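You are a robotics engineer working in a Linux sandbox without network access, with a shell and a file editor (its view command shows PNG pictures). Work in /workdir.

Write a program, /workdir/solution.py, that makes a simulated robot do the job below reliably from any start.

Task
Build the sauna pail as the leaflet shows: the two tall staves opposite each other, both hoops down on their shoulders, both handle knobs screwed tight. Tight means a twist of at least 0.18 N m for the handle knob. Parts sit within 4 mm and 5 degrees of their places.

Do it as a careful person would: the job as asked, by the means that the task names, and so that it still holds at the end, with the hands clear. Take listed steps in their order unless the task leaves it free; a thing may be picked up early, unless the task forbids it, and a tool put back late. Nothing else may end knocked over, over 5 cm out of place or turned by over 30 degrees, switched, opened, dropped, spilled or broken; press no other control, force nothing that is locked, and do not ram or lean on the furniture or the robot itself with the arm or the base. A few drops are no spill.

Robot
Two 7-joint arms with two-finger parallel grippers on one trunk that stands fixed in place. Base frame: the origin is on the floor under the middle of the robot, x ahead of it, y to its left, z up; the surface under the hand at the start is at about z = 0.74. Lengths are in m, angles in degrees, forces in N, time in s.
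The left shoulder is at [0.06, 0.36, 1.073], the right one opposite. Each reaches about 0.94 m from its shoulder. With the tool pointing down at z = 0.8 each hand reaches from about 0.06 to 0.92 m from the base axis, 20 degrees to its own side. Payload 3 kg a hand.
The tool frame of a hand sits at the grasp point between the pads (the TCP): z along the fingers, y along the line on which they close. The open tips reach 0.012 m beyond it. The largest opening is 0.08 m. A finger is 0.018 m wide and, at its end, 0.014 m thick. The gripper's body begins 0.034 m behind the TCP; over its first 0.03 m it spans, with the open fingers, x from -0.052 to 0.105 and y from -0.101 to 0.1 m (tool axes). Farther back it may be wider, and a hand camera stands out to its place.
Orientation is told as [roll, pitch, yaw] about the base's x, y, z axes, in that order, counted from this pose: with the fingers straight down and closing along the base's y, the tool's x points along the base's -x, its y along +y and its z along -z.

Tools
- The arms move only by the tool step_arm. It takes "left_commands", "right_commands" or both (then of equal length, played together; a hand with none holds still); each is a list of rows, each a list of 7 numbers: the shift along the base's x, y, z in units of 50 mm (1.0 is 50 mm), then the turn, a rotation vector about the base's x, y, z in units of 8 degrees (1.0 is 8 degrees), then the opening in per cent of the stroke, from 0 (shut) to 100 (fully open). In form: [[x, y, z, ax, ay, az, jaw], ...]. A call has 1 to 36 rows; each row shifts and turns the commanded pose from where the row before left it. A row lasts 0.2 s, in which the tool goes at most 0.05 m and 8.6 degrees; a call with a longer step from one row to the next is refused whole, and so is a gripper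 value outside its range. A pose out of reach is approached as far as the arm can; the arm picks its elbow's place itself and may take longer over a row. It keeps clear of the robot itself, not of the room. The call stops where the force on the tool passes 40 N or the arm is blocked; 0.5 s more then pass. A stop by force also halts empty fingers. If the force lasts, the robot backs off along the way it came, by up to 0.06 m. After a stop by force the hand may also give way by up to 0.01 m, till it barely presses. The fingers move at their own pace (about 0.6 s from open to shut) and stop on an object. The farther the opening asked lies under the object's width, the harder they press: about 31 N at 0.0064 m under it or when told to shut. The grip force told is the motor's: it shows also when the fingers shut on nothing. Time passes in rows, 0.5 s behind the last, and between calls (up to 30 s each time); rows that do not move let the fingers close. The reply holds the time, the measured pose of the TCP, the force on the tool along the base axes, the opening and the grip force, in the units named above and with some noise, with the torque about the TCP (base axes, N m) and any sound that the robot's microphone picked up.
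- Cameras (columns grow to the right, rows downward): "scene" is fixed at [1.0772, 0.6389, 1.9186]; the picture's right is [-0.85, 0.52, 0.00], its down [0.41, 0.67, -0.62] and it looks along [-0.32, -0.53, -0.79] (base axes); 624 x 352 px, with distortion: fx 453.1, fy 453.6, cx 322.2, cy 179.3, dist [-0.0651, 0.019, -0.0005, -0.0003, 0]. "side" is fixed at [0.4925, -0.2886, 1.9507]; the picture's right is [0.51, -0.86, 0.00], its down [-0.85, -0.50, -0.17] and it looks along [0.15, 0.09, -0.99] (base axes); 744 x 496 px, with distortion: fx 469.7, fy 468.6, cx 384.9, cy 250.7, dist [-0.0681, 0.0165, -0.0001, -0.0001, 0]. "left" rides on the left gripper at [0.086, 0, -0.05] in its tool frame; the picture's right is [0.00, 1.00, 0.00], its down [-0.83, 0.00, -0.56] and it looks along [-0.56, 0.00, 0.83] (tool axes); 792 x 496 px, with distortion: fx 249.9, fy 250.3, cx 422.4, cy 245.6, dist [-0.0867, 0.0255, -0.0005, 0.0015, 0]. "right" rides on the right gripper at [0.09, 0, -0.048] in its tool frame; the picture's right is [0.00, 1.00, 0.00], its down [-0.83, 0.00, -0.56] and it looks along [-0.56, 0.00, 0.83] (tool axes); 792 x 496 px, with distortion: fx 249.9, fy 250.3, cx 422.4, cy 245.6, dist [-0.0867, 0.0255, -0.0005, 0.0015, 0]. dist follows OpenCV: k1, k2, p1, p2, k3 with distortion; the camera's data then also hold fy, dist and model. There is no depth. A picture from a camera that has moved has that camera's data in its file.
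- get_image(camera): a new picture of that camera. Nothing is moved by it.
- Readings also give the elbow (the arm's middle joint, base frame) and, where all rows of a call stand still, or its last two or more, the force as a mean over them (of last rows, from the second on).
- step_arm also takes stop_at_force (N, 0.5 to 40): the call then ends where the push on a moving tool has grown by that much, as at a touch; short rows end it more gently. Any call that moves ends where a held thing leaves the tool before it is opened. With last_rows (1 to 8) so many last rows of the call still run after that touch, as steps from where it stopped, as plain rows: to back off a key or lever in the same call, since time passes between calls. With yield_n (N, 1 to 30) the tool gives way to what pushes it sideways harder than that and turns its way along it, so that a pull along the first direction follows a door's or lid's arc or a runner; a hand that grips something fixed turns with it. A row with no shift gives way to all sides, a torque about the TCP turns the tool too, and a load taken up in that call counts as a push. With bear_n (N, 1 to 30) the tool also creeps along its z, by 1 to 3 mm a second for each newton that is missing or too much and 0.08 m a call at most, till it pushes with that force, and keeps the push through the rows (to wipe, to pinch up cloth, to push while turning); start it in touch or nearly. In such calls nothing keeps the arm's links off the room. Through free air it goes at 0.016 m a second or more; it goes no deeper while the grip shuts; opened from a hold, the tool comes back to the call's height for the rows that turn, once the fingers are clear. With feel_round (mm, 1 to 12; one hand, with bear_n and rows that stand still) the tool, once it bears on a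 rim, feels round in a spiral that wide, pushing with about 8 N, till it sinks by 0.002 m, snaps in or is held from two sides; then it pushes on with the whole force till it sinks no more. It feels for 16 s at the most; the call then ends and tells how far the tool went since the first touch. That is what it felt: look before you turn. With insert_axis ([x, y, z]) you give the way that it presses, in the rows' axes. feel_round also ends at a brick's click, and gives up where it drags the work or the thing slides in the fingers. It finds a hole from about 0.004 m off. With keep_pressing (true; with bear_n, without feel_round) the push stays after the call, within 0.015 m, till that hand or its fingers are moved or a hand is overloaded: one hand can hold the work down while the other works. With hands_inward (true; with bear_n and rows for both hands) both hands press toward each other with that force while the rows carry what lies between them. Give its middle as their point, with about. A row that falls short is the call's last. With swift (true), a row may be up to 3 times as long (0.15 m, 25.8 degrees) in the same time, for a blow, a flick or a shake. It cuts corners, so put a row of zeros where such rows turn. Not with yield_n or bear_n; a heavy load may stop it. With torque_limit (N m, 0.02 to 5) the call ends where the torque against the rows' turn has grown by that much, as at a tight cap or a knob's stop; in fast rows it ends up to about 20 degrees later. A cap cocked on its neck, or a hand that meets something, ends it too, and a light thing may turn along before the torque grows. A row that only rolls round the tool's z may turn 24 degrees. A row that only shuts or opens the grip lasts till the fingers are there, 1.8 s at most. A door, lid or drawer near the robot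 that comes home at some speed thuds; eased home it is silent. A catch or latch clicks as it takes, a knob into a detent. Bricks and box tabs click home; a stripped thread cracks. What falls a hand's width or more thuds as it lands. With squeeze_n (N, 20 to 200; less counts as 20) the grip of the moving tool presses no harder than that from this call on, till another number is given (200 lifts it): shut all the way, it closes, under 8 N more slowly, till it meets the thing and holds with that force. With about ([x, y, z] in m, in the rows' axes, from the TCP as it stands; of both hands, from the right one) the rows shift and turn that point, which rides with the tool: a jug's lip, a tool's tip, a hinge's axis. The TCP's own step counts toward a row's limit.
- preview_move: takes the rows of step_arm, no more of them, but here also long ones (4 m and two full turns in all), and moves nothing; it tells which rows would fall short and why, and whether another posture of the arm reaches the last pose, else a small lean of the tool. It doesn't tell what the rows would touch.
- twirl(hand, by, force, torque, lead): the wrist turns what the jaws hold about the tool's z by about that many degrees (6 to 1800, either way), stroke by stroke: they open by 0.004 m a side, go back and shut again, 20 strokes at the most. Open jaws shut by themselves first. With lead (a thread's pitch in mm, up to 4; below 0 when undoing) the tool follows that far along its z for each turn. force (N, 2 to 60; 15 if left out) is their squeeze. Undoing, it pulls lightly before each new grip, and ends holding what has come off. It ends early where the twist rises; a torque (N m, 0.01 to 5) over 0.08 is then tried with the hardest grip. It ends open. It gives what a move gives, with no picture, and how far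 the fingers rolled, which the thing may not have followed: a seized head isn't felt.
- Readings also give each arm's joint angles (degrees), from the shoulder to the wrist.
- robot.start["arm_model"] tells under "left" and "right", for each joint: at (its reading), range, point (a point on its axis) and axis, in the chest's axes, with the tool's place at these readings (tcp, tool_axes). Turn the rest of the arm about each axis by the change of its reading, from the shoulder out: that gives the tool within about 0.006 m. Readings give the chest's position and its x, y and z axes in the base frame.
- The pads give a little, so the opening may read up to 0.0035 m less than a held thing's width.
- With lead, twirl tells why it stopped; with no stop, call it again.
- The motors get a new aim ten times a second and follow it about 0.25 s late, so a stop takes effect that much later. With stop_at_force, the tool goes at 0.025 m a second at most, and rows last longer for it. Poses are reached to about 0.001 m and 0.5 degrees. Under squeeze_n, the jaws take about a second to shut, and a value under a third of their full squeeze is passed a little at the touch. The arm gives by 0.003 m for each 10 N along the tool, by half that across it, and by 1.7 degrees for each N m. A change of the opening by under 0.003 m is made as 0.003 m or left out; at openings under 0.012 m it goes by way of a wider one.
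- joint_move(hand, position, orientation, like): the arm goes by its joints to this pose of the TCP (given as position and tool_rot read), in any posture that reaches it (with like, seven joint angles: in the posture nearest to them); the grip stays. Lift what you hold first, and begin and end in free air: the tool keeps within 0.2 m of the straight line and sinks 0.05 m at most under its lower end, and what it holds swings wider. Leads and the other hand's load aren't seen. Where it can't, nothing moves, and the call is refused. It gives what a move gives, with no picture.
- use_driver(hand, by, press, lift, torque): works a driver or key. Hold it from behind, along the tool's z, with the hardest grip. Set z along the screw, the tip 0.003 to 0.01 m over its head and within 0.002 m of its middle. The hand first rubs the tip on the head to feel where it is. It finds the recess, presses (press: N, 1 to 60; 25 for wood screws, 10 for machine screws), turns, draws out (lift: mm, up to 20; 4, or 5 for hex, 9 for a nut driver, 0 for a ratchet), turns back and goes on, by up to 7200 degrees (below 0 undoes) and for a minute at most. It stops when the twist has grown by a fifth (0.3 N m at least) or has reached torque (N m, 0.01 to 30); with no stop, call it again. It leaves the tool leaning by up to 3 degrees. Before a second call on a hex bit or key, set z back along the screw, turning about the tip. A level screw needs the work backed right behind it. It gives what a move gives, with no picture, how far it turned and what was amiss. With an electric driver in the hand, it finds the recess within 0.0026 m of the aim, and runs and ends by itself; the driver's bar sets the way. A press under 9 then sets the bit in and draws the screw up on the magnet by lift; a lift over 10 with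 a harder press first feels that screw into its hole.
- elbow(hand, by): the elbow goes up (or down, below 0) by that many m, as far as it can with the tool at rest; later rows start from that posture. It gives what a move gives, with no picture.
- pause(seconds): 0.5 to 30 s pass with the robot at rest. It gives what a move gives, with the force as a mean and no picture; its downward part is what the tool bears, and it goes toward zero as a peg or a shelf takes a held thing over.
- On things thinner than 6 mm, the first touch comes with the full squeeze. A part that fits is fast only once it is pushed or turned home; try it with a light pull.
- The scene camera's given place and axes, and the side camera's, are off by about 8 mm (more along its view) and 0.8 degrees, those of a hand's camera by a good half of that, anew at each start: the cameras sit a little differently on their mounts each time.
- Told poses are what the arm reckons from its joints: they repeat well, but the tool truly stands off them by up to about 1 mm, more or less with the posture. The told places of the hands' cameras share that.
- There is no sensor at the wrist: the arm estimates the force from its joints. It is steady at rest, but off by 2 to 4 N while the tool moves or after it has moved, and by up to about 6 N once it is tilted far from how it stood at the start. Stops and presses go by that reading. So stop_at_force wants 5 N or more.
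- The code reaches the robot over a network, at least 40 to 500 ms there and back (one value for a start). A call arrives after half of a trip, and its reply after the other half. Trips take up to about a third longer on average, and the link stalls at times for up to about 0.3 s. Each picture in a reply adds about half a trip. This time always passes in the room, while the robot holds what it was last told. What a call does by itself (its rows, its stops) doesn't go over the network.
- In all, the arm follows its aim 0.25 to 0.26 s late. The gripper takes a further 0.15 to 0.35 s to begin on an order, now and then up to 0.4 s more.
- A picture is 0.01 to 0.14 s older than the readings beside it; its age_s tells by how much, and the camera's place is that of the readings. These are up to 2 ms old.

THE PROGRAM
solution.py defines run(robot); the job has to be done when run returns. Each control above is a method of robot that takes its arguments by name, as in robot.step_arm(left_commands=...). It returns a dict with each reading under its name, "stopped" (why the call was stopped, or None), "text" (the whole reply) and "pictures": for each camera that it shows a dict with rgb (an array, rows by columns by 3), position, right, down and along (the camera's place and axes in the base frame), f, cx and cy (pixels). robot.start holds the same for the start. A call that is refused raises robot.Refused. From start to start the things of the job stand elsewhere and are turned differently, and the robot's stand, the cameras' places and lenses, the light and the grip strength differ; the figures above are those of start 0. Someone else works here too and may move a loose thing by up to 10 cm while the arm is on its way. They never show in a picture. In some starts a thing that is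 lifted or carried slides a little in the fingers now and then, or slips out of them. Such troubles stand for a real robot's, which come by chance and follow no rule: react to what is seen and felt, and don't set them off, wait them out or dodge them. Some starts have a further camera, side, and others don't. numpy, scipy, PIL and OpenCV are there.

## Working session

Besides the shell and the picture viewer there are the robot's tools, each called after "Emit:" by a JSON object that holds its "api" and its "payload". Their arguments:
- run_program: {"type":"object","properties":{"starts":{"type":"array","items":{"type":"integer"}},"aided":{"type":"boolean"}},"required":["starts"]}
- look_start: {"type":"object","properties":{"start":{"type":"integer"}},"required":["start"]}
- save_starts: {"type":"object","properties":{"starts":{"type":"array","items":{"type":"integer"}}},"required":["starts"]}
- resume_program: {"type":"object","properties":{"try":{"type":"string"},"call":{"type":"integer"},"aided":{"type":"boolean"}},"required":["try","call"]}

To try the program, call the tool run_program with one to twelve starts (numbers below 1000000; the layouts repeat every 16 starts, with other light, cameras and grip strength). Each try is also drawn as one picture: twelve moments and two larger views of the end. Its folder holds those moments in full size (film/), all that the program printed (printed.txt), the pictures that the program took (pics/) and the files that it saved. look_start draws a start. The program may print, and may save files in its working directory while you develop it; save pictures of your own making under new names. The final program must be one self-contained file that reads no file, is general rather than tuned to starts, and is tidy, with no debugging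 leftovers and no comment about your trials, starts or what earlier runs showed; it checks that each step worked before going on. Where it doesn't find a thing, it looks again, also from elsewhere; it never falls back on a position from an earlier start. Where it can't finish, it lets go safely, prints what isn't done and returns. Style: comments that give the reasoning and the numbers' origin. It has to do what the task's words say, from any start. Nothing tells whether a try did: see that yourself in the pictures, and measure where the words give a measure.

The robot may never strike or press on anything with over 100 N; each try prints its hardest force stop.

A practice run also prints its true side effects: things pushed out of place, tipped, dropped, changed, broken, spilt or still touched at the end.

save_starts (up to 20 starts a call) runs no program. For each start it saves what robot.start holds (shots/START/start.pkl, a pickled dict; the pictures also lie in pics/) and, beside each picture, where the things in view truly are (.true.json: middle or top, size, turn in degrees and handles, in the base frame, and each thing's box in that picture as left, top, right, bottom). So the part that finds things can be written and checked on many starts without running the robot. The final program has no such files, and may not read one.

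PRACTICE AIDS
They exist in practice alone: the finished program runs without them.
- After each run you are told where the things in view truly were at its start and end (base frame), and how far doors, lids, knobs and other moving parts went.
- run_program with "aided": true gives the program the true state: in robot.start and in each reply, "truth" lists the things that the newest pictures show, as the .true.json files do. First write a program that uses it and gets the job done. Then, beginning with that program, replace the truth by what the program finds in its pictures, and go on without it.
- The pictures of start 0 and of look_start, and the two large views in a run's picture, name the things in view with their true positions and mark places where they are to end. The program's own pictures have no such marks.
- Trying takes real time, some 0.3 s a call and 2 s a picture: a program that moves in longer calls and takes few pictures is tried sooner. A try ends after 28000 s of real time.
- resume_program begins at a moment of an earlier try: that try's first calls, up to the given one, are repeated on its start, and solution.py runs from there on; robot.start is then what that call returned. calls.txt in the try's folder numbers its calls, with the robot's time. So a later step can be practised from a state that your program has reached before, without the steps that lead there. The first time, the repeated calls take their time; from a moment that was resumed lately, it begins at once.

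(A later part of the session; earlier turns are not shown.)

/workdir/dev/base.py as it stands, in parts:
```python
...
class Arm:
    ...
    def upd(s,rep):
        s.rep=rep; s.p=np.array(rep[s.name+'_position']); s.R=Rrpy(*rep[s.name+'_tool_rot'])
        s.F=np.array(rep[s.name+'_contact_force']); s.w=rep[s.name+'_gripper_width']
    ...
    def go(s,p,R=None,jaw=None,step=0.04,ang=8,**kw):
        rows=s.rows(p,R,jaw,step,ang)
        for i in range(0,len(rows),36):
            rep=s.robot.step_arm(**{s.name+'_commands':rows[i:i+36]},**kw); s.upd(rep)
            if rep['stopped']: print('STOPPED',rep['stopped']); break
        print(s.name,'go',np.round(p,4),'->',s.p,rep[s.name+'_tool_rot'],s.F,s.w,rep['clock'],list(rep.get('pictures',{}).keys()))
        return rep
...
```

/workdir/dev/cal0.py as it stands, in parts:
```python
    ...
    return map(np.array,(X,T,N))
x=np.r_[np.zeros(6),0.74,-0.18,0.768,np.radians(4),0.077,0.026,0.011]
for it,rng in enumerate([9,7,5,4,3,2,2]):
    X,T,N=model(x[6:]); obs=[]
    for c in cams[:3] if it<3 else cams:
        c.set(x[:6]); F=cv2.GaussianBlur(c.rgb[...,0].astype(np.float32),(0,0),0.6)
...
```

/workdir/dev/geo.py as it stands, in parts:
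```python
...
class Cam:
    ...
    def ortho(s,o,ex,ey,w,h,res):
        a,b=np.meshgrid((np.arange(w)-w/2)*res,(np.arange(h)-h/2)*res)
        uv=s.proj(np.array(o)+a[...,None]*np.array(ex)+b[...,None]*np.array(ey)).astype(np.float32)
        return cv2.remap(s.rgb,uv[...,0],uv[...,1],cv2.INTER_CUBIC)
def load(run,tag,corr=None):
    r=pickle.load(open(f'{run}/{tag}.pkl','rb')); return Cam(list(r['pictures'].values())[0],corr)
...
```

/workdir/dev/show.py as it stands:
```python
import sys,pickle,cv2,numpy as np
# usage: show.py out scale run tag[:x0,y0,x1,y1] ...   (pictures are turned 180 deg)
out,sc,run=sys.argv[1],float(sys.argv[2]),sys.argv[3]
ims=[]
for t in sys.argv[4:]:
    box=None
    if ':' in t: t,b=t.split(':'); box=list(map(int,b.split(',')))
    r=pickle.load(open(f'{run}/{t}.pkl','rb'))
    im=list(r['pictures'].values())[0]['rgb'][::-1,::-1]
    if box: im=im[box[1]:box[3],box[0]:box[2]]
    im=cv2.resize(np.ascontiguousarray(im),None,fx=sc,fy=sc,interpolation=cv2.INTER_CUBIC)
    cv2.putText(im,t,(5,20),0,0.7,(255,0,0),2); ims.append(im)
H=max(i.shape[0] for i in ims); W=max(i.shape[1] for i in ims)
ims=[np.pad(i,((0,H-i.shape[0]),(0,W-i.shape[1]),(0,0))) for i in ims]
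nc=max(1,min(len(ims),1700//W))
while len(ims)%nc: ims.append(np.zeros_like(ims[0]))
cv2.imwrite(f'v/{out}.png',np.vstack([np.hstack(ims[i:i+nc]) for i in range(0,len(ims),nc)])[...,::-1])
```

```bash
cd /workdir; head -34 runs/004_start0/printed.txt | tail -27 | cut -c1-170; python3 dev/show.py a 1 runs/004_start0 s0 s2 h2 h1 h0 h3;  python3 dev/show.py b 1 runs/004_start0 pre1 grip2 ins1 ins5
```

```text
left go [0.5  0.35 1.1 ] -> [0.4991 0.3496 1.1   ] [0.0, -0.3, -59.8] [ 2.1 -1.5  2.1] 0.0801 19.5 []
right go [ 0.557 -0.026  1.   ] -> [ 0.5578 -0.0263  1.0003] [0.0, 0.2, 84.8] [0.9 0.3 0.5] 0.0361 23.1 []
right go [ 0.557 -0.026  0.92 ] -> [ 0.5567 -0.0245  0.9199] [0.0, 0.2, 84.8] [1.1 1.4 0.9] 0.0361 26.1 []
right go [ 0.5575 -0.026   0.878 ] -> [ 0.5574 -0.0261  0.8777] [0.0, 0.2, 84.8] [ 0.5 -1.1  0.8] 0.0361 28.5 []
right go [ 0.5574 -0.0261  0.8777] -> [ 0.5576 -0.0262  0.8774] [-0.1, 0.2, 84.7] [ 1.1 -1.1  0.7] 0.012 29.8 []
0.012 30.9 [ 1.5 -1.   0.7]
right go [ 0.5577 -0.0262  0.8874] -> [ 0.5576 -0.0264  0.8877] [0.0, 0.2, 84.8] [ 0.9 -1.4 -2.4] 0.012 33.7 []
right go [ 0.5576 -0.0264  0.9277] -> [ 0.5575 -0.0258  0.9274] [0.0, 0.2, 84.8] [ 1.1 -0.6 -1.8] 0.012 35.3 []
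right go [ 0.6  -0.14  1.12] -> [ 0.6005 -0.1401  1.1195] [0.0, 0.0, 84.9] [ 0.3 -0.6 -1.7] 0.012 38.2 []
0.012 [ 0.6 -1.1 -1.6]
left go [0.6  0.15 1.1 ] -> [0.6004 0.1502 1.1002] [0.5, -49.5, -90.2] [ 2.6  1.7 -1.2] 0.0801 43.1 []
left go [ 0.6  -0.04  1.08] -> [ 0.6    -0.0403  1.0806] [0.0, -56.0, -89.9] [ 5.   0.7 -1.3] 0.0801 44.7 []
right go [ 0.6001 -0.1401  1.1204] -> [ 0.6002 -0.1397  1.1199] [0.0, 0.0, 129.9] [ 1.5 -1.9 -2.4] 0.012 47.6 []
left go [0.6  0.   1.08] -> [ 6.0010e-01 -2.0000e-04  1.0793e+00] [0.1, -56.1, -89.9] [ 5.4  1.5 -1.6] 0.0801 49.7 []
right go [ 0.6002 -0.1397  1.1199] -> [ 0.6003 -0.1398  1.1204] [-0.1, 0.0, 180.0] [ 1.8 -1.7  0.8] 0.012 51.8 []
left go [0.6  0.05 1.2 ] -> [0.6004 0.0504 1.2001] [0.0, -56.0, -89.8] [ 6.2  1.1 -2.6] 0.0801 54.3 []
right go [ 0.6003 -0.1398  1.1204] -> [ 0.6005 -0.1403  1.1198] [-0.1, 0.0, 90.6] [ 2.4  0.7 -0.9] 0.012 58.4 []
right go [ 0.6005 -0.1403  1.1198] -> [ 0.5997 -0.1399  1.1199] [0.4, 0.2, -0.4] [ 2.3  0.7 -1.3] 0.012 62.5 []
left go [0.6  0.   1.08] -> [ 5.9970e-01 -4.0000e-04  1.0808e+00] [0.0, -56.2, -89.9] [ 4.4  0.2 -2.2] 0.0801 65.1 []
left go [0.6  0.05 1.08] -> [0.5994 0.0501 1.0796] [-0.1, -56.1, -89.9] [ 2.9 -0.2  0.5] 0.0801 67.2 []
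right go [ 0.5997 -0.1399  1.1699] -> [ 0.6001 -0.14    1.1702] [-0.2, -0.1, 0.3] [-0.9  0.1  0.4] 0.012 68.2 []
right go [ 0.6001 -0.14    1.1702] -> [ 0.5996 -0.14    1.1702] [0.1, 0.0, -45.1] [ 0.9 -1.6  1.8] 0.012 70.0 []
left go [0.5  0.35 1.15] -> [0.5006 0.3506 1.1498] [0.0, -0.1, -59.9] [ 1.4 -1.2  2.4] 0.0801 73.5 []
right go [ 0.6688 -0.1437  1.    ] -> [ 0.6692 -0.1446  0.9992] [-0.1, -0.3, 63.1] [-2.4 -0.9 -1.9] 0.012 76.8 []
right go [ 0.6688 -0.1437  0.91  ] -> [ 0.6686 -0.1428  0.9109] [-0.2, -0.2, 63.3] [-0.3 -0.9  0.2] 0.012 79.2 []
right go [ 0.6688 -0.1437  0.902 ] -> [ 0.6683 -0.1439  0.9012] [-0.1, -0.1, 63.3] [ 0.9 -1.3  1. ] 0.012 81.5 []
right go [ 0.6688 -0.1437  0.897 ] -> [ 0.6692 -0.144   0.897 ] [-0.1, -0.1, 63.3] [ 0.6 -1.2  0.5] 0.012 82.4 []
```

View /workdir/v/a.png

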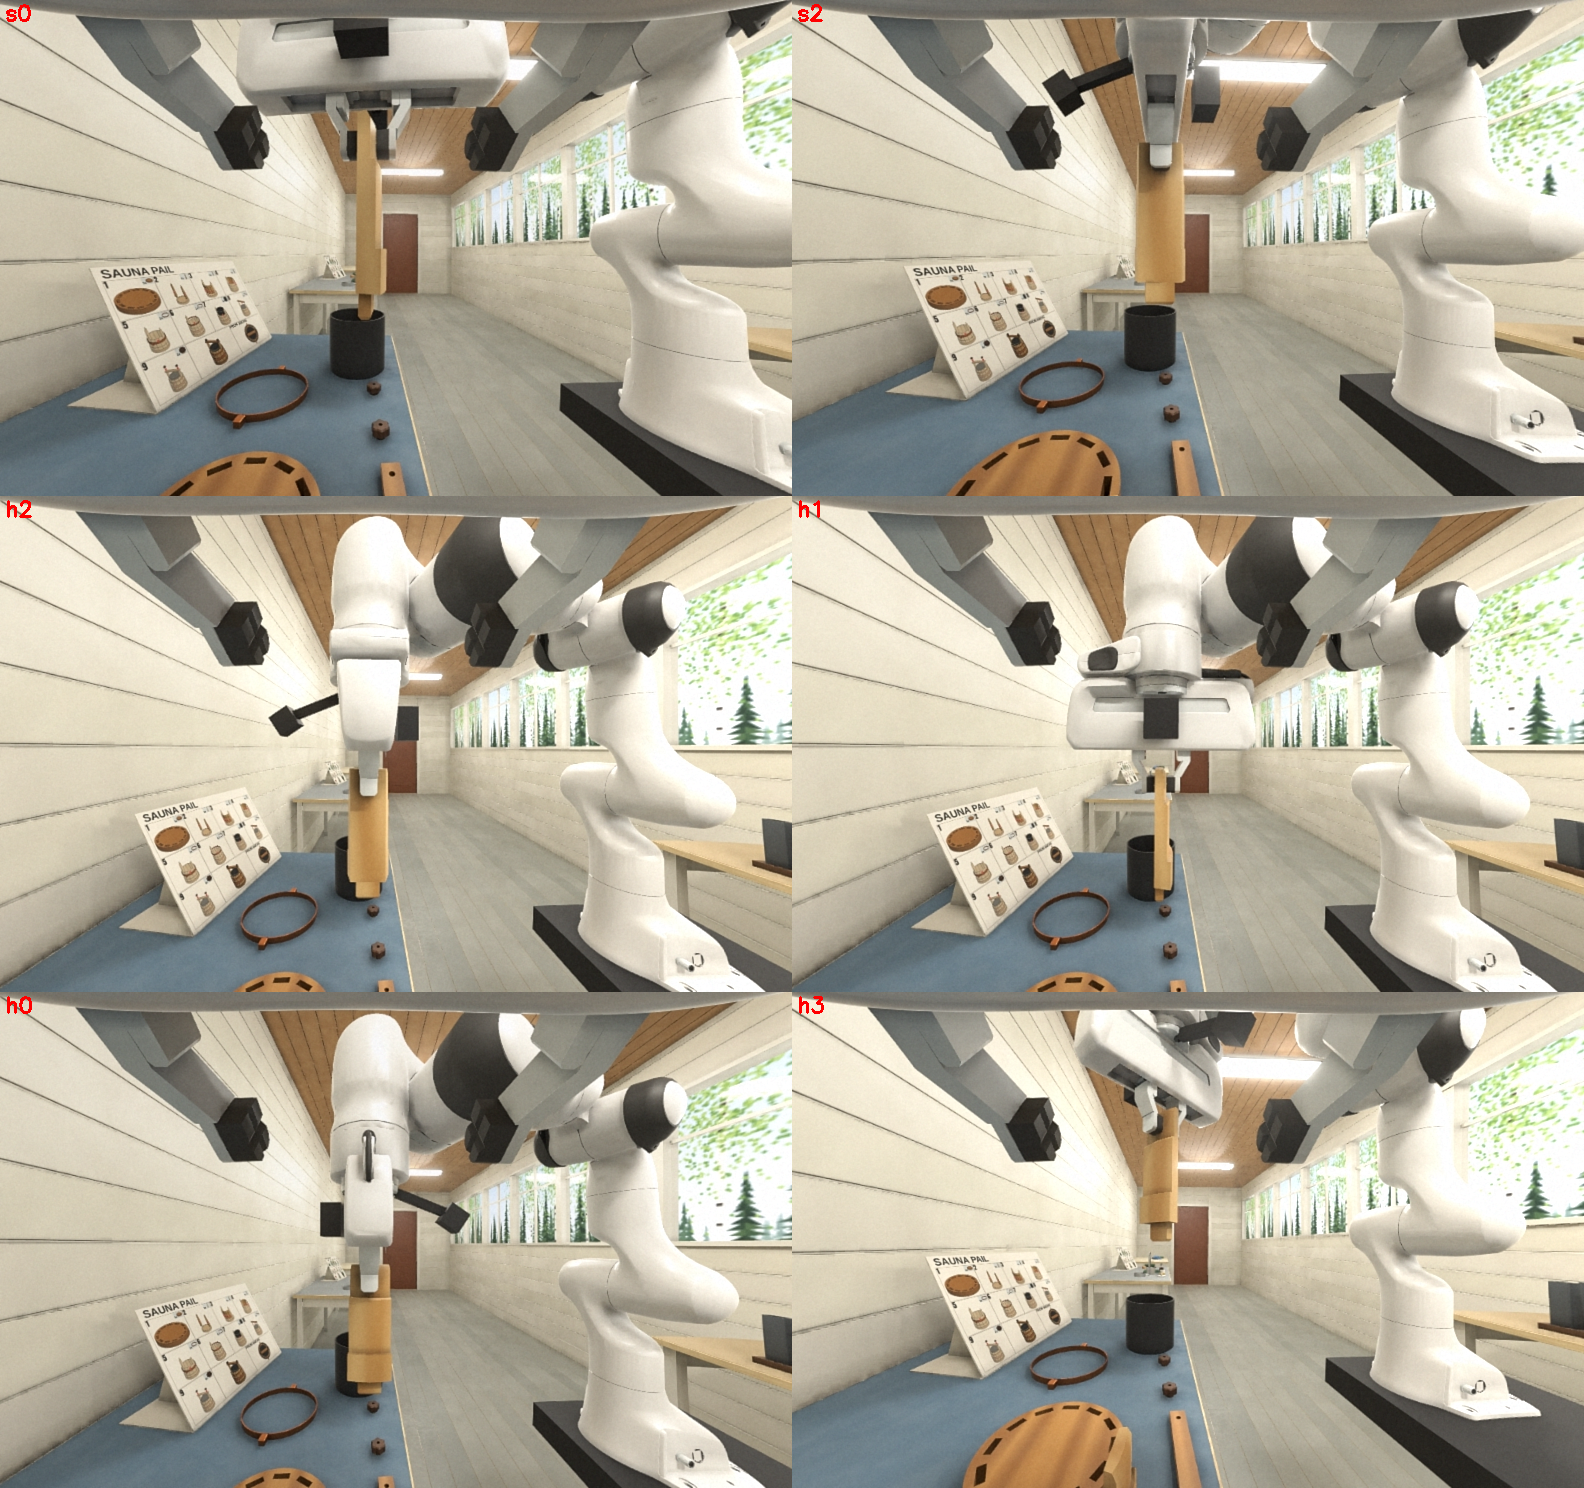

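View /workdir/v/b.png

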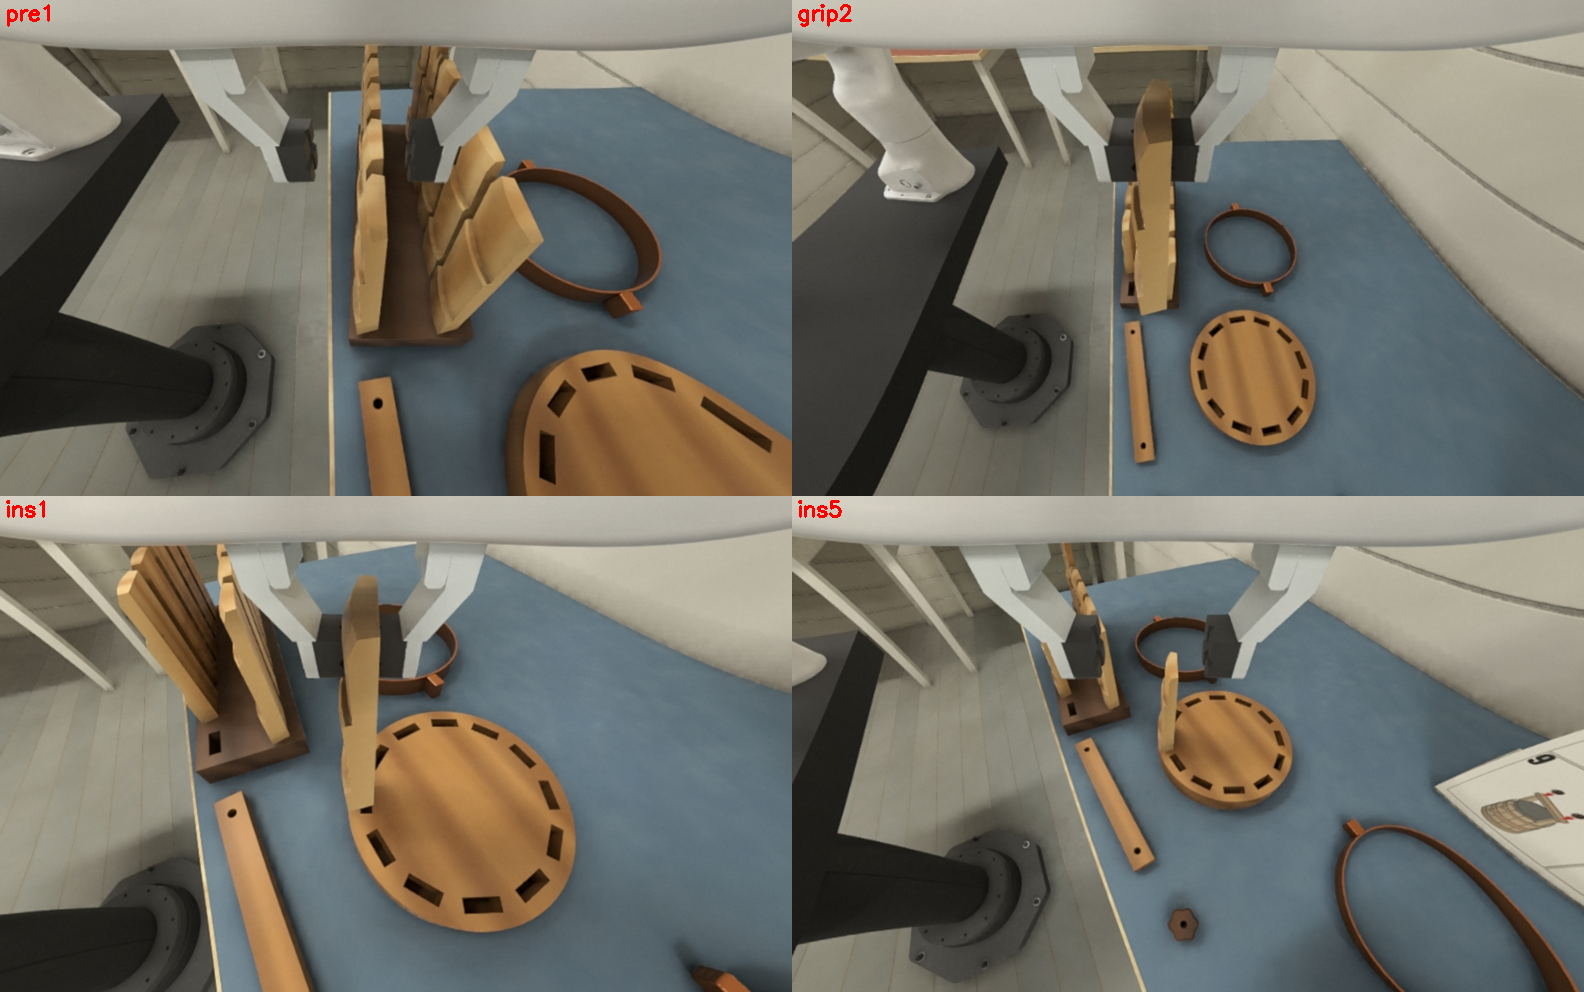

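```bash
cd /workdir; sed -e "s#^run=.*#run='runs/004_start0'#" -e "s#^tags=.*#tags=['lc0','lc2','lc3','lc1','s0','h0']#" -e "s#corrR0#corrL0#" -e "s#cams\[:3\] if it<3#cams[:2] if it<3#" dev/cal0.py > dev/cal1.py; python3 dev/cal1.py | tail -8
sed -e "s#^run=.*#run='runs/004_start0'#" -e "s#^tags=.*#tags=['ins0','ins1','grip2','pre0','pre1','grip1','ins5']#" -e "s#corrR0#corrR0b#" -e "s#np.r_\[np.zeros(6)#np.r_[np.load('dev/corrR0.npy')#" -e "s#\[9,7,5,4,3,2,2\]#[3,3,2,2,2]#" dev/cal0.py > dev/cal2.py; python3 dev/cal2.py | tail -8
cat >> dev/geo.py <<'EOF'
def grid(im,res,step=0.01,lab=True):
    im=im.copy(); h,w=im.shape[:2]; o=im.copy()
    for k in range(-40,41):
        x=int(round(w/2+k*step/res)); y=int(round(h/2+k*step/res))
        cv2.line(o,(x,0),(x,h),(0,255,255),1); cv2.line(o,(0,y),(w,y),(0,255,255),1)
    im=cv2.addWeighted(im,0.75,o,0.25,0)
    for k in range(-40,41):
        x=int(round(w/2+k*step/res)); y=int(round(h/2+k*step/res))
        if k%2==0: cv2.putText(im,str(round(k*step*1000)),(x-8,12),0,0.35,(255,0,0),1)
        cv2.putText(im,str(round(k*step*1000)),(2,y+4),0,0.35,(255,0,0),1)
    return im
EOF
cat > dev/m1.py <<'EOF'
import sys; sys.path.insert(0,'dev')
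from geo import *
cL=np.load('dev/corrL0.npy'); run='runs/004_start0'
T=np.array([0.6003,-0.140,1.1203])
a=grid(load(run,'s0',cL).ortho(T+[0,0.0,-0.06],[-1,0,0],[0,0,-1],300,900,0.0002),0.0002)
a2=grid(load(run,'s0',cL).ortho(T+[0,0.021,-0.06],[-1,0,0],[0,0,-1],300,900,0.0002),0.0002)
b=grid(load(run,'s2',cL).ortho(T+[0,0.006,-0.06],[-1,0,0],[0,0,-1],400,900,0.0002),0.0002)
c=grid(load(run,'s3',cL).ortho(T+[-0.0006,0.003,-0.06],[-1,0,0],[0,0,-1],400,900,0.0002),0.0002)
cv2.imwrite('v/a.png',np.hstack([a,a2,b,c])[...,::-1])
a=grid(load(run,'h2',cL).ortho(T+[0,0.0,0.1],[-1,0,0],[0,0,-1],700,700,0.0004),0.0004)
b=grid(load(run,'h1',cL).ortho(T+[0,0.03,0.1],[-1,0,0],[0,0,-1],700,700,0.0004),0.0004)
cv2.imwrite('v/b.png',np.hstack([a,b])[...,::-1])
EOF
python3 dev/m1.py
```

```text
[-1.05  0.69  3.18] [-0.31  0.16 -0.31] [ 0.7414 -0.181   0.768 ] 3.53 [79.68 26.7   9.71] 0.09076228976671794 872
[-1.06  0.69  3.18] [-0.31  0.16 -0.31] [ 0.7414 -0.181   0.768 ] 3.53 [79.68 26.7   9.71] 0.090588684942248 871
lc0 192 0.08
lc2 192 0.07
lc3 192 0.08
lc1 192 0.12
s0 64 0.1
h0 32 0.08
[-2.75 10.81  1.42] [0.38 0.01 0.03] [ 0.7402 -0.1782  0.768 ] 3.66 [79.55 26.63  9.59] 0.13156956692770033 993
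ins0 187 0.11
ins1 176 0.1
grip2 192 0.14
pre0 102 0.13
pre1 80 0.16
grip1 80 0.17
ins5 169 0.14
```

View /workdir/v/a.png

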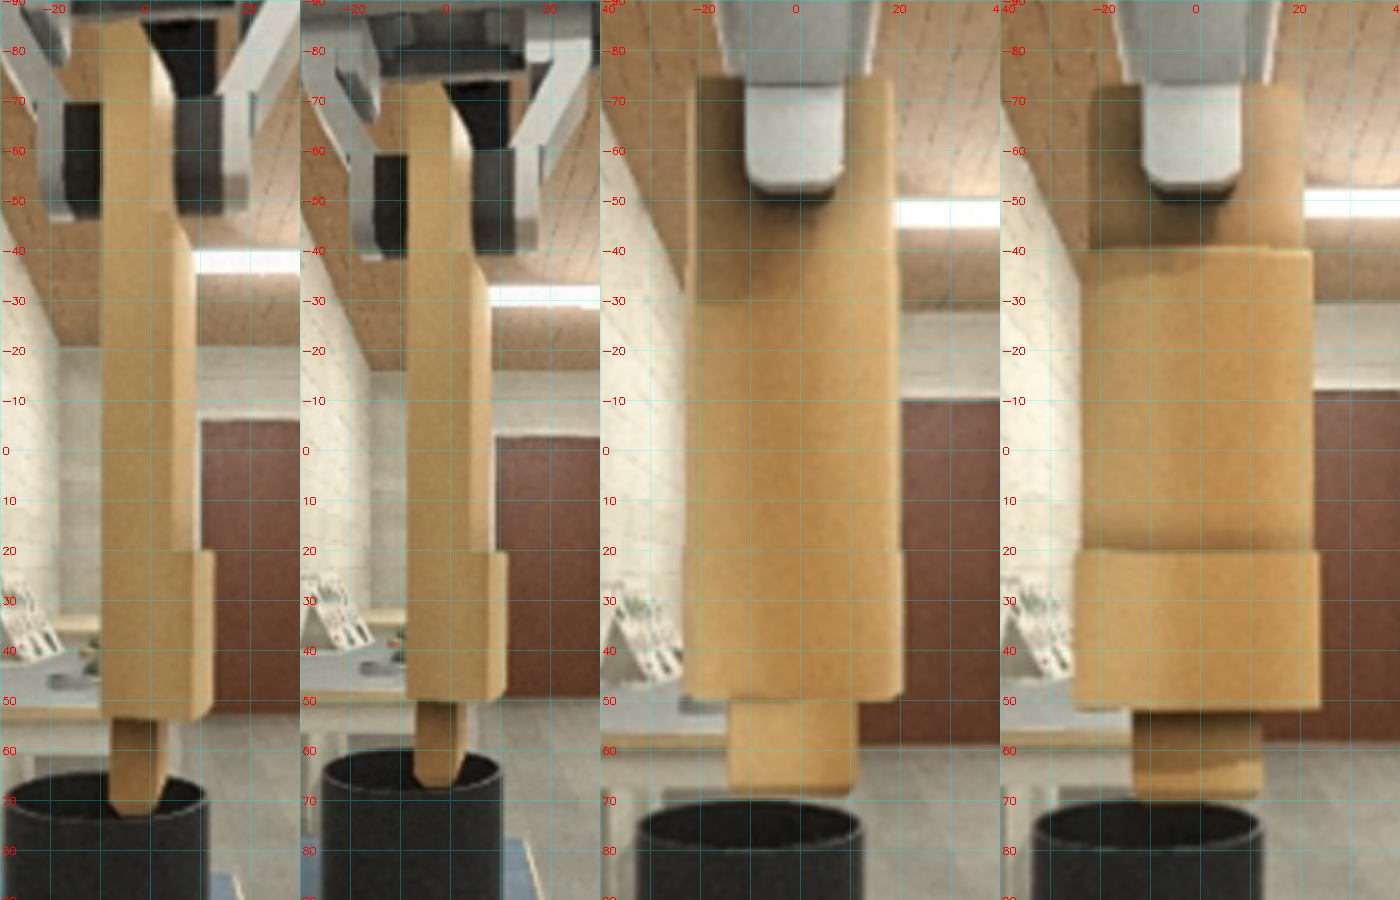

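View /workdir/v/b.png

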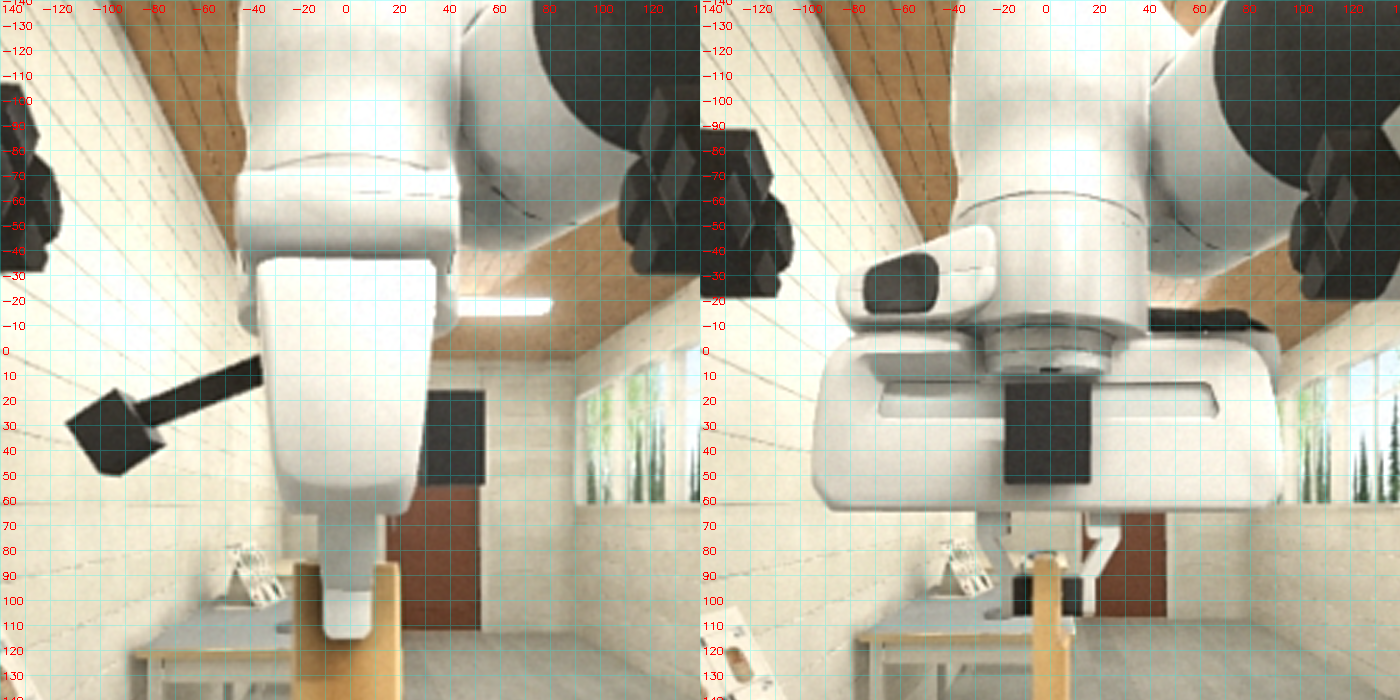

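```bash
cd /workdir; cat > dev/kin.py <<'EOF'
import numpy as np, pickle
from scipy.spatial.transform import Rotation as Rot
R0=np.diag([-1.,1,-1])
def Rrpy(r,p,y): return Rot.from_euler('xyz',[r,p,y],degrees=True).as_matrix()@R0
AM=pickle.load(open('/workdir/shots/0/start.pkl','rb'))['arm_model']; CH=np.array([0,0,1.073])
def rod(a,t):
    K=np.array([[0,-a[2],a[1]],[a[2],0,-a[0]],[-a[1],a[0],0]]); return np.eye(3)+np.sin(t)*K+(1-np.cos(t))*K@K
def fk(h,q):
    m=AM[h]; R=np.eye(3); t=np.zeros(3); P=[];A=[]
    for i in range(7):
        p=R@m['point'][i]+t; a=R@m['axis'][i]; a/=np.linalg.norm(a); P.append(p+CH);A.append(a)
        Q=rod(a,np.radians(q[i]-m['at'][i])); R=Q@R; t=Q@(t-p)+p
    return R@m['tcp']+t+CH, R@np.array(m['tool_axes']).T, np.array(P),np.array(A)
def ik(h,p,R,q,q3=0):
    q=np.array(q,float)
    for it in range(60):
        x,Rx,P,A=fk(h,q); e=np.r_[p-x,0.3*Rot.from_matrix(R@Rx.T).as_rotvec(),0.01*np.radians(q3-q[2])]
        J=np.vstack([np.cross(A,x-P).T,0.3*A.T,0.01*np.eye(7)[2]])
        d=np.linalg.solve(J.T@J+1e-5*np.eye(7)+0.02*(e@e)*np.eye(7),J.T@e); d*=min(1,0.3/abs(d).max()); q+=np.degrees(d); q[3]=max(q[3],28)
        if abs(d).max()<1e-4: break
    return q,np.linalg.norm(e[:6]),np.linalg.norm(P[4]-P[0])
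def solve(h,p,pitch,yaw,q3=0):
    q=np.array(AM[h]['at']); p0=fk(h,q)[0]
    for f in (0.25,.5,.75,1): q,e,d=ik(h,p0+(np.array(p)-p0)*f,Rrpy(0,pitch*f,yaw*f),q,q3*f)
    return q,e,d
if __name__=='__main__':
    def pr(t,h,p,pitch,yaw,q3=0):
        q,e,d=solve(h,p,pitch,yaw,q3); print(f'{t:28s}',np.round(p,3),pitch,yaw,np.round(q).astype(int),f'err {e*1e3:.0f} d {d:.3f}')
    for q3 in (0,30,-30,60,-60): pr('type2 rack0 q3=%d'%q3,'right',[0.58,-0.02,0.88],-30,-90,q3)
    for p in ([0.659,0.257,0.95],[0.659,0.257,1.0],[0.594,0.264,0.88],[0.648,0.152,0.88]):
        for pit in (-10,-20,-30,-45): pr('type1','right',p,pit,84)
    C=np.array([0.735,-0.2,0.88])
    for phi,typ in ((45,1),(75,1),(-15,2),(15,2),(30,2),(150,2),(165,2),(180,2),(195,2),(225,1),(255,1)):
        a=np.radians(phi); y=phi-90 if typ==1 else phi+90
        if y>230: y-=360
        pr(f'slot {phi} t{typ}','right',C+0.08*np.array([np.cos(a),np.sin(a),0]),-30,y)
    for p0 in (-15,0,15,30,45,60):
        a=np.radians(p0+90)
        for z in (0.81,1.02): pr(f'L ear {p0}','left',np.r_[C[:2]+0.106*np.array([np.cos(a),np.sin(a)]),z],45,90+p0)
        for z in (0.81,1.02): pr(f'R ear {p0}','right',np.r_[C[:2]-0.106*np.array([np.cos(a),np.sin(a)]),z],45,-90+p0)
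EOF
python3 dev/kin.py
cat > dev/m2.py <<'EOF'
import sys; sys.path.insert(0,'dev')
from geo import *
cL=np.load('dev/corrL0.npy'); cR=np.load('dev/corrR0.npy'); run='runs/003_start0'
a=np.radians(84.5); ex=np.array([np.cos(a),np.sin(a),0]); n=np.array([ex[1],-ex[0],0])
P=np.array([0.648,0.231,0.9])
i1=grid(load(run,'rack0',cL).ortho(P-0.025*ex-0.003*n+[0,0,0.03],-ex,[0,0,-1],500,600,0.00025),0.00025)
i2=grid(load(run,'rack4',cL).ortho(P+0.014*ex+[0,0,0.03],-n,[0,0,-1],250,600,0.00025),0.00025)
i3=grid(load(run,'knob0',cR).ortho([0.598,-0.338,0.762],[0,-1,0],[-1,0,0],400,600,0.00025),0.00025)
i4=grid(load(run,'nh1',cR).ortho([0.819,-0.36,0.754],[0,-1,0],[-1,0,0],400,600,0.00025),0.00025)
cv2.imwrite('v/a.png',np.hstack([i1,i2,i3,i4])[...,::-1])
EOF
python3 dev/m2.py
```

```text
type2 rack0 q3=0             [ 0.58 -0.02  0.88] -30 -90 [ 40  37   0  93 -24  72 141] err 0 d 0.604
type2 rack0 q3=30            [ 0.58 -0.02  0.88] -30 -90 [ 16  41  30  91 -42  79 151] err 0 d 0.609
type2 rack0 q3=-30           [ 0.58 -0.02  0.88] -30 -90 [ 64  41 -30  94  -5  68 130] err 0 d 0.601
type2 rack0 q3=60            [ 0.58 -0.02  0.88] -30 -90 [ -4  57  60  89 -63  94 160] err 0 d 0.616
type2 rack0 q3=-60           [ 0.58 -0.02  0.88] -30 -90 [ 86  58 -60  93  24  72 112] err 0 d 0.604
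type1                        [0.659 0.257 0.95 ] -10 84 [ 44  79   2  28   4  81 -40] err 81 d 0.719
type1                        [0.659 0.257 0.95 ] -20 84 [ 43  72   0  28  13  68 -44] err 120 d 0.719
type1                        [0.659 0.257 0.95 ] -30 84 [ 43  59   0  53  26  48 -55] err 0 d 0.701
type1                        [0.659 0.257 0.95 ] -45 84 [ 43  54   0  64  51  36 -77] err 0 d 0.682
type1                        [0.659 0.257 1.   ] -10 84 [ 44  76   3  28   4  85 -39] err 90 d 0.719
type1                        [0.659 0.257 1.   ] -20 84 [ 43  75   2  28  12  77 -42] err 45 d 0.719
type1                        [0.659 0.257 1.   ] -30 84 [ 43  56   0  50  24  53 -53] err 0 d 0.705
type1                        [0.659 0.257 1.   ] -45 84 [ 43  50   0  64  48  39 -72] err 0 d 0.681
type1                        [0.594 0.264 0.88 ] -10 84 [ 48  63   0  50   7  59 -39] err 0 d 0.705
type1                        [0.594 0.264 0.88 ] -20 84 [ 48  56   0  65  17  44 -47] err 0 d 0.681
type1                        [0.594 0.264 0.88 ] -30 84 [ 48  53   0  73  32  33 -60] err 0 d 0.663
type1                        [0.594 0.264 0.88 ] -45 84 [ 48  52   0  77  65  27 -89] err 0 d 0.652
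type1                        [0.648 0.152 0.88 ] -10 84 [ 40  51   0  71   9  51 -49] err 0 d 0.667
type1                        [0.648 0.152 0.88 ] -20 84 [ 39  48   0  79  22  41 -60] err 0 d 0.646
type1                        [0.648 0.152 0.88 ] -30 84 [ 39  46   0  84  39  34 -75] err 0 d 0.632
type1                        [0.648 0.152 0.88 ] -45 84 [  38   46    0   87   69   33 -101] err 0 d 0.624
slot 45 t1                   [ 0.792 -0.143  0.88 ] -30 -45 [ 21  46   0  82 -39  46  92] err 0 d 0.639
slot 75 t1                   [ 0.756 -0.123  0.88 ] -30 -15 [ 19  38   0  99 -44  24  72] err 0 d 0.584
slot -15 t2                  [ 0.812 -0.221  0.88 ] -30 75 [  6  47   0  79  39  49 -94] err 0 d 0.646
slot 15 t2                   [ 0.812 -0.179  0.88 ] -30 105 [   7   60    0   55   31   72 -110] err 0 d 0.698
slot 30 t2                   [ 0.804 -0.16   0.88 ] -30 120 [   8   71    0   34   28   88 -116] err 0 d 0.718
slot 150 t2                  [ 0.666 -0.16   0.88 ] -30 -120 [ 23  43   0  81 -18  81 150] err 0 d 0.640
slot 165 t2                  [ 0.658 -0.179  0.88 ] -30 -105 [ 23  37   0  93 -24  72 140] err 0 d 0.605
slot 180 t2                  [ 0.655 -0.2    0.88 ] -30 -90 [ 22  32   0 102 -32  62 131] err 0 d 0.570
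slot 195 t2                  [ 0.658 -0.221  0.88 ] -30 -75 [ 20  28   0 110 -39  52 122] err 0 d 0.541
slot 225 t1                  [ 0.678 -0.257  0.88 ] -30 135 [   3   38    0   90   23   74 -143] err 0 d 0.612
slot 255 t1                  [ 0.714 -0.277  0.88 ] -30 165 [   4   52    0   65    9   91 -163] err 0 d 0.680
L ear -15                    [ 0.762 -0.098  0.81 ] 45 75 [24 85  4 28 44 70 84] err 197 d 0.719
L ear -15                    [ 0.762 -0.098  1.02 ] 45 75 [23 76  1 28 44 85 97] err 26 d 0.719
R ear -15                    [ 0.708 -0.302  0.81 ] 45 -105 [ -3  40   0 104  67  49  49] err 0 d 0.562
R ear -15                    [ 0.708 -0.302  1.02 ] 45 -105 [ -4  18   0 107  54  59  69] err 0 d 0.550
L ear 0                      [ 0.735 -0.094  0.81 ] 45 90 [29 63  0 65 61 45 76] err 0 d 0.680
L ear 0                      [ 0.735 -0.094  1.02 ] 45 90 [28 44  0 70 51 54 91] err 0 d 0.669
R ear 0                      [ 0.735 -0.306  0.81 ] 45 -90 [-5 48  0 90 53 61 50] err 0 d 0.615
R ear 0                      [ 0.735 -0.306  1.02 ] 45 -90 [-6 29  0 91 47 74 64] err 0 d 0.611
L ear 15                     [ 0.708 -0.098  0.81 ] 45 105 [34 56  0 79 75 29 76] err 0 d 0.646
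L ear 15                     [ 0.708 -0.098  1.02 ] 45 105 [32 35  0 86 55 36 98] err 0 d 0.625
R ear 15                     [ 0.762 -0.302  0.81 ] 45 -75 [-5 59  0 69 43 76 50] err 0 d 0.672
R ear 15                     [ 0.762 -0.302  1.02 ] 45 -75 [-6 42  0 68 41 90 61] err 0 d 0.674
L ear 30                     [ 0.682 -0.108  0.81 ] 45 120 [39 53  0 84 90 14 75] err 0 d 0.634
L ear 30                     [ 0.682 -0.108  1.02 ] 45 120 [ 38  31   0  95  55  19 111] err 0 d 0.596
R ear 30                     [ 0.788 -0.292  0.81 ] 45 -60 [ -6  83   3  28  33 101  54] err 164 d 0.719
R ear 30                     [ 0.788 -0.292  1.02 ] 45 -60 [ -7  69   6  28  34 115  64] err 158 d 0.719
L ear 45                     [ 0.66  -0.125  0.81 ] 45 135 [ 45  55   0  80 105   0  75] err 0 d 0.645
L ear 45                     [ 0.66  -0.125  1.02 ] 45 135 [ 42  30   0 102  32   4 146] err 0 d 0.572
R ear 45                     [ 0.81  -0.275  0.81 ] 45 -45 [ -5  87  19  28  13 108  48] err 183 d 0.719
R ear 45                     [ 0.81  -0.275  1.02 ] 45 -45 [ -6  74  24  28  14 122  57] err 166 d 0.719
L ear 60                     [ 0.643 -0.147  0.81 ] 45 150 [ 50  63   0  64 124 -17  69] err 0 d 0.681
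L ear 60                     [ 0.643 -0.147  1.02 ] 45 150 [ 38  30   0 100 -44   8 230] err 0 d 0.580
R ear 60                     [ 0.827 -0.253  0.81 ] 45 -30 [ -1  88  19  28   7 113  38] err 191 d 0.719
R ear 60                     [ 0.827 -0.253  1.02 ] 45 -30 [ -3  75  24  28   7 127  46] err 198 d 0.719
```

View /workdir/v/a.png

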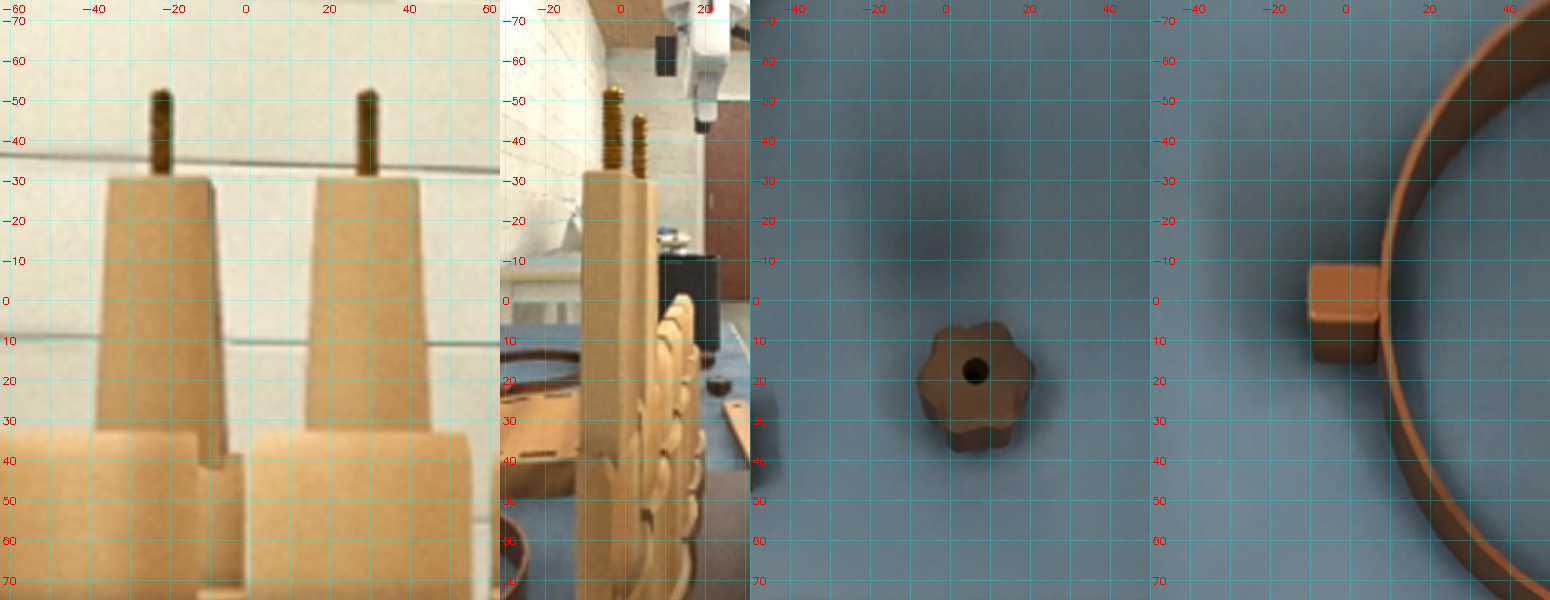

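```bash
cd /workdir; sed -i "s/,list(rep.get('pictures',{}).keys()))/,np.round(rep[s.name+'_joint angles']).astype(int))/" dev/base.py; cat dev/base.py > solution.py; cat >> solution.py <<'EOF'
def run(robot):
    L=Arm(robot,'left',robot.start); R=Arm(robot,'right',robot.start)
    def pic(A,t): A.upd(robot.pause(seconds=0.6)); A.pic(t); print('   ',t,A.F,A.rep[A.name+'_moment'],A.w)
    def u(a): return np.array([np.cos(np.radians(a)),np.sin(np.radians(a)),0])
    L.go([0.55,0.45,1.1],Rrpy(0,0,0))
    C=np.array([0.725,-0.19,0.9])
    print('limits')
    R.go(C+0.08*u(45),Rrpy(0,-30,-45))
    for phi in (30,15,5,-5,-15): R.go(C+0.08*u(phi),Rrpy(0,-30,phi-90))
    R.go(C,Rrpy(0,0,0)); R.go(C,Rrpy(0,0,120)); R.go(C+0.08*u(120),Rrpy(0,-20,200))
    for phi in (135,150,160,170,180): R.go(C+0.08*u(phi)+[0,0,0.08],Rrpy(0,-30,phi+90))
    R.go([0.58,-0.02,1.05],Rrpy(0,-30,270))
    R.go(C+[0,0,0.1],Rrpy(0,0,150)); R.go(C,Rrpy(0,0,89))
    print('narrow')
    e=np.array([0.819,-0.458,0])+0.0995*u(89)
    R.go(e+[0,0,0.83],Rrpy(0,0,89),jaw=45); pic(R,'n0')
    R.go(e+[0,0,0.7535],step=0.02,stop_at_force=10); R.go(R.p,jaw=0); pic(R,'n1')
    R.go(R.p+[0,0,0.06],step=0.01); pic(R,'n2')
    R.go(R.p+[0,0,0.1]); R.go(R.p+[-0.1,0.1,0]); R.go(R.p+[0.1,-0.1,0]); pic(R,'n3')
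    R.go(e+[0,0,0.756],step=0.02,stop_at_force=10); R.go(R.p,jaw=45); R.go(R.p+[0,0,0.2])
    print('wide')
    e=np.array([0.805,0.055,0])+0.108*u(92)
    L.go(e+[0,0,1.08],Rrpy(0,35,92),jaw=45); L.go(e+[0,0,0.82]); pic(L,'w0')
    L.go(e+[0,0,0.757],step=0.02,stop_at_force=10); L.go(L.p,jaw=0); pic(L,'w1')
    L.go(L.p+[0,0,0.06],step=0.01); pic(L,'w2')
    L.go(L.p+[0,0,0.1]); L.go(L.p+[0,-0.1,0]); L.go(L.p+[0,0.1,0]); pic(L,'w3')
    R.go([0.72,-0.25,0.95],Rrpy(0,-50,80)); pic(R,'w4')
    L.go(e+[0,0,0.76],step=0.02,stop_at_force=10); L.go(L.p,jaw=45); L.go(L.p+[0,0,0.3]); L.go([0.55,0.45,1.1],Rrpy(0,0,0))
    print('push')
    R.go([0.85,-0.165,0.9],Rrpy(0,-20,10),jaw=100)
    R.go([0.85,-0.165,0.757],step=0.02,stop_at_force=10)
    for i in range(4): R.go(R.p-0.01*u(10),step=0.005,stop_at_force=15)
    pic(R,'p0')
    R.go(R.p+0.01*u(10)); R.go(R.p+[0,0,0.2])
    print('liner')
    e=np.array([0.632,-0.595,0])+0.0695*u(90)
    R.go(e+[0,0,0.97],Rrpy(0,0,0),jaw=50); pic(R,'l0')
    R.go(e+[0,0,0.878],step=0.02,stop_at_force=10); R.go(R.p,jaw=0); pic(R,'l1')
    R.go(R.p+[0,0,0.06],step=0.01); pic(R,'l2')
    R.go(e+[0,0,0.879],step=0.02,stop_at_force=10); R.go(R.p,jaw=50); R.go(R.p+[0,0,0.1])
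EOF
```

```text
(no output)
```

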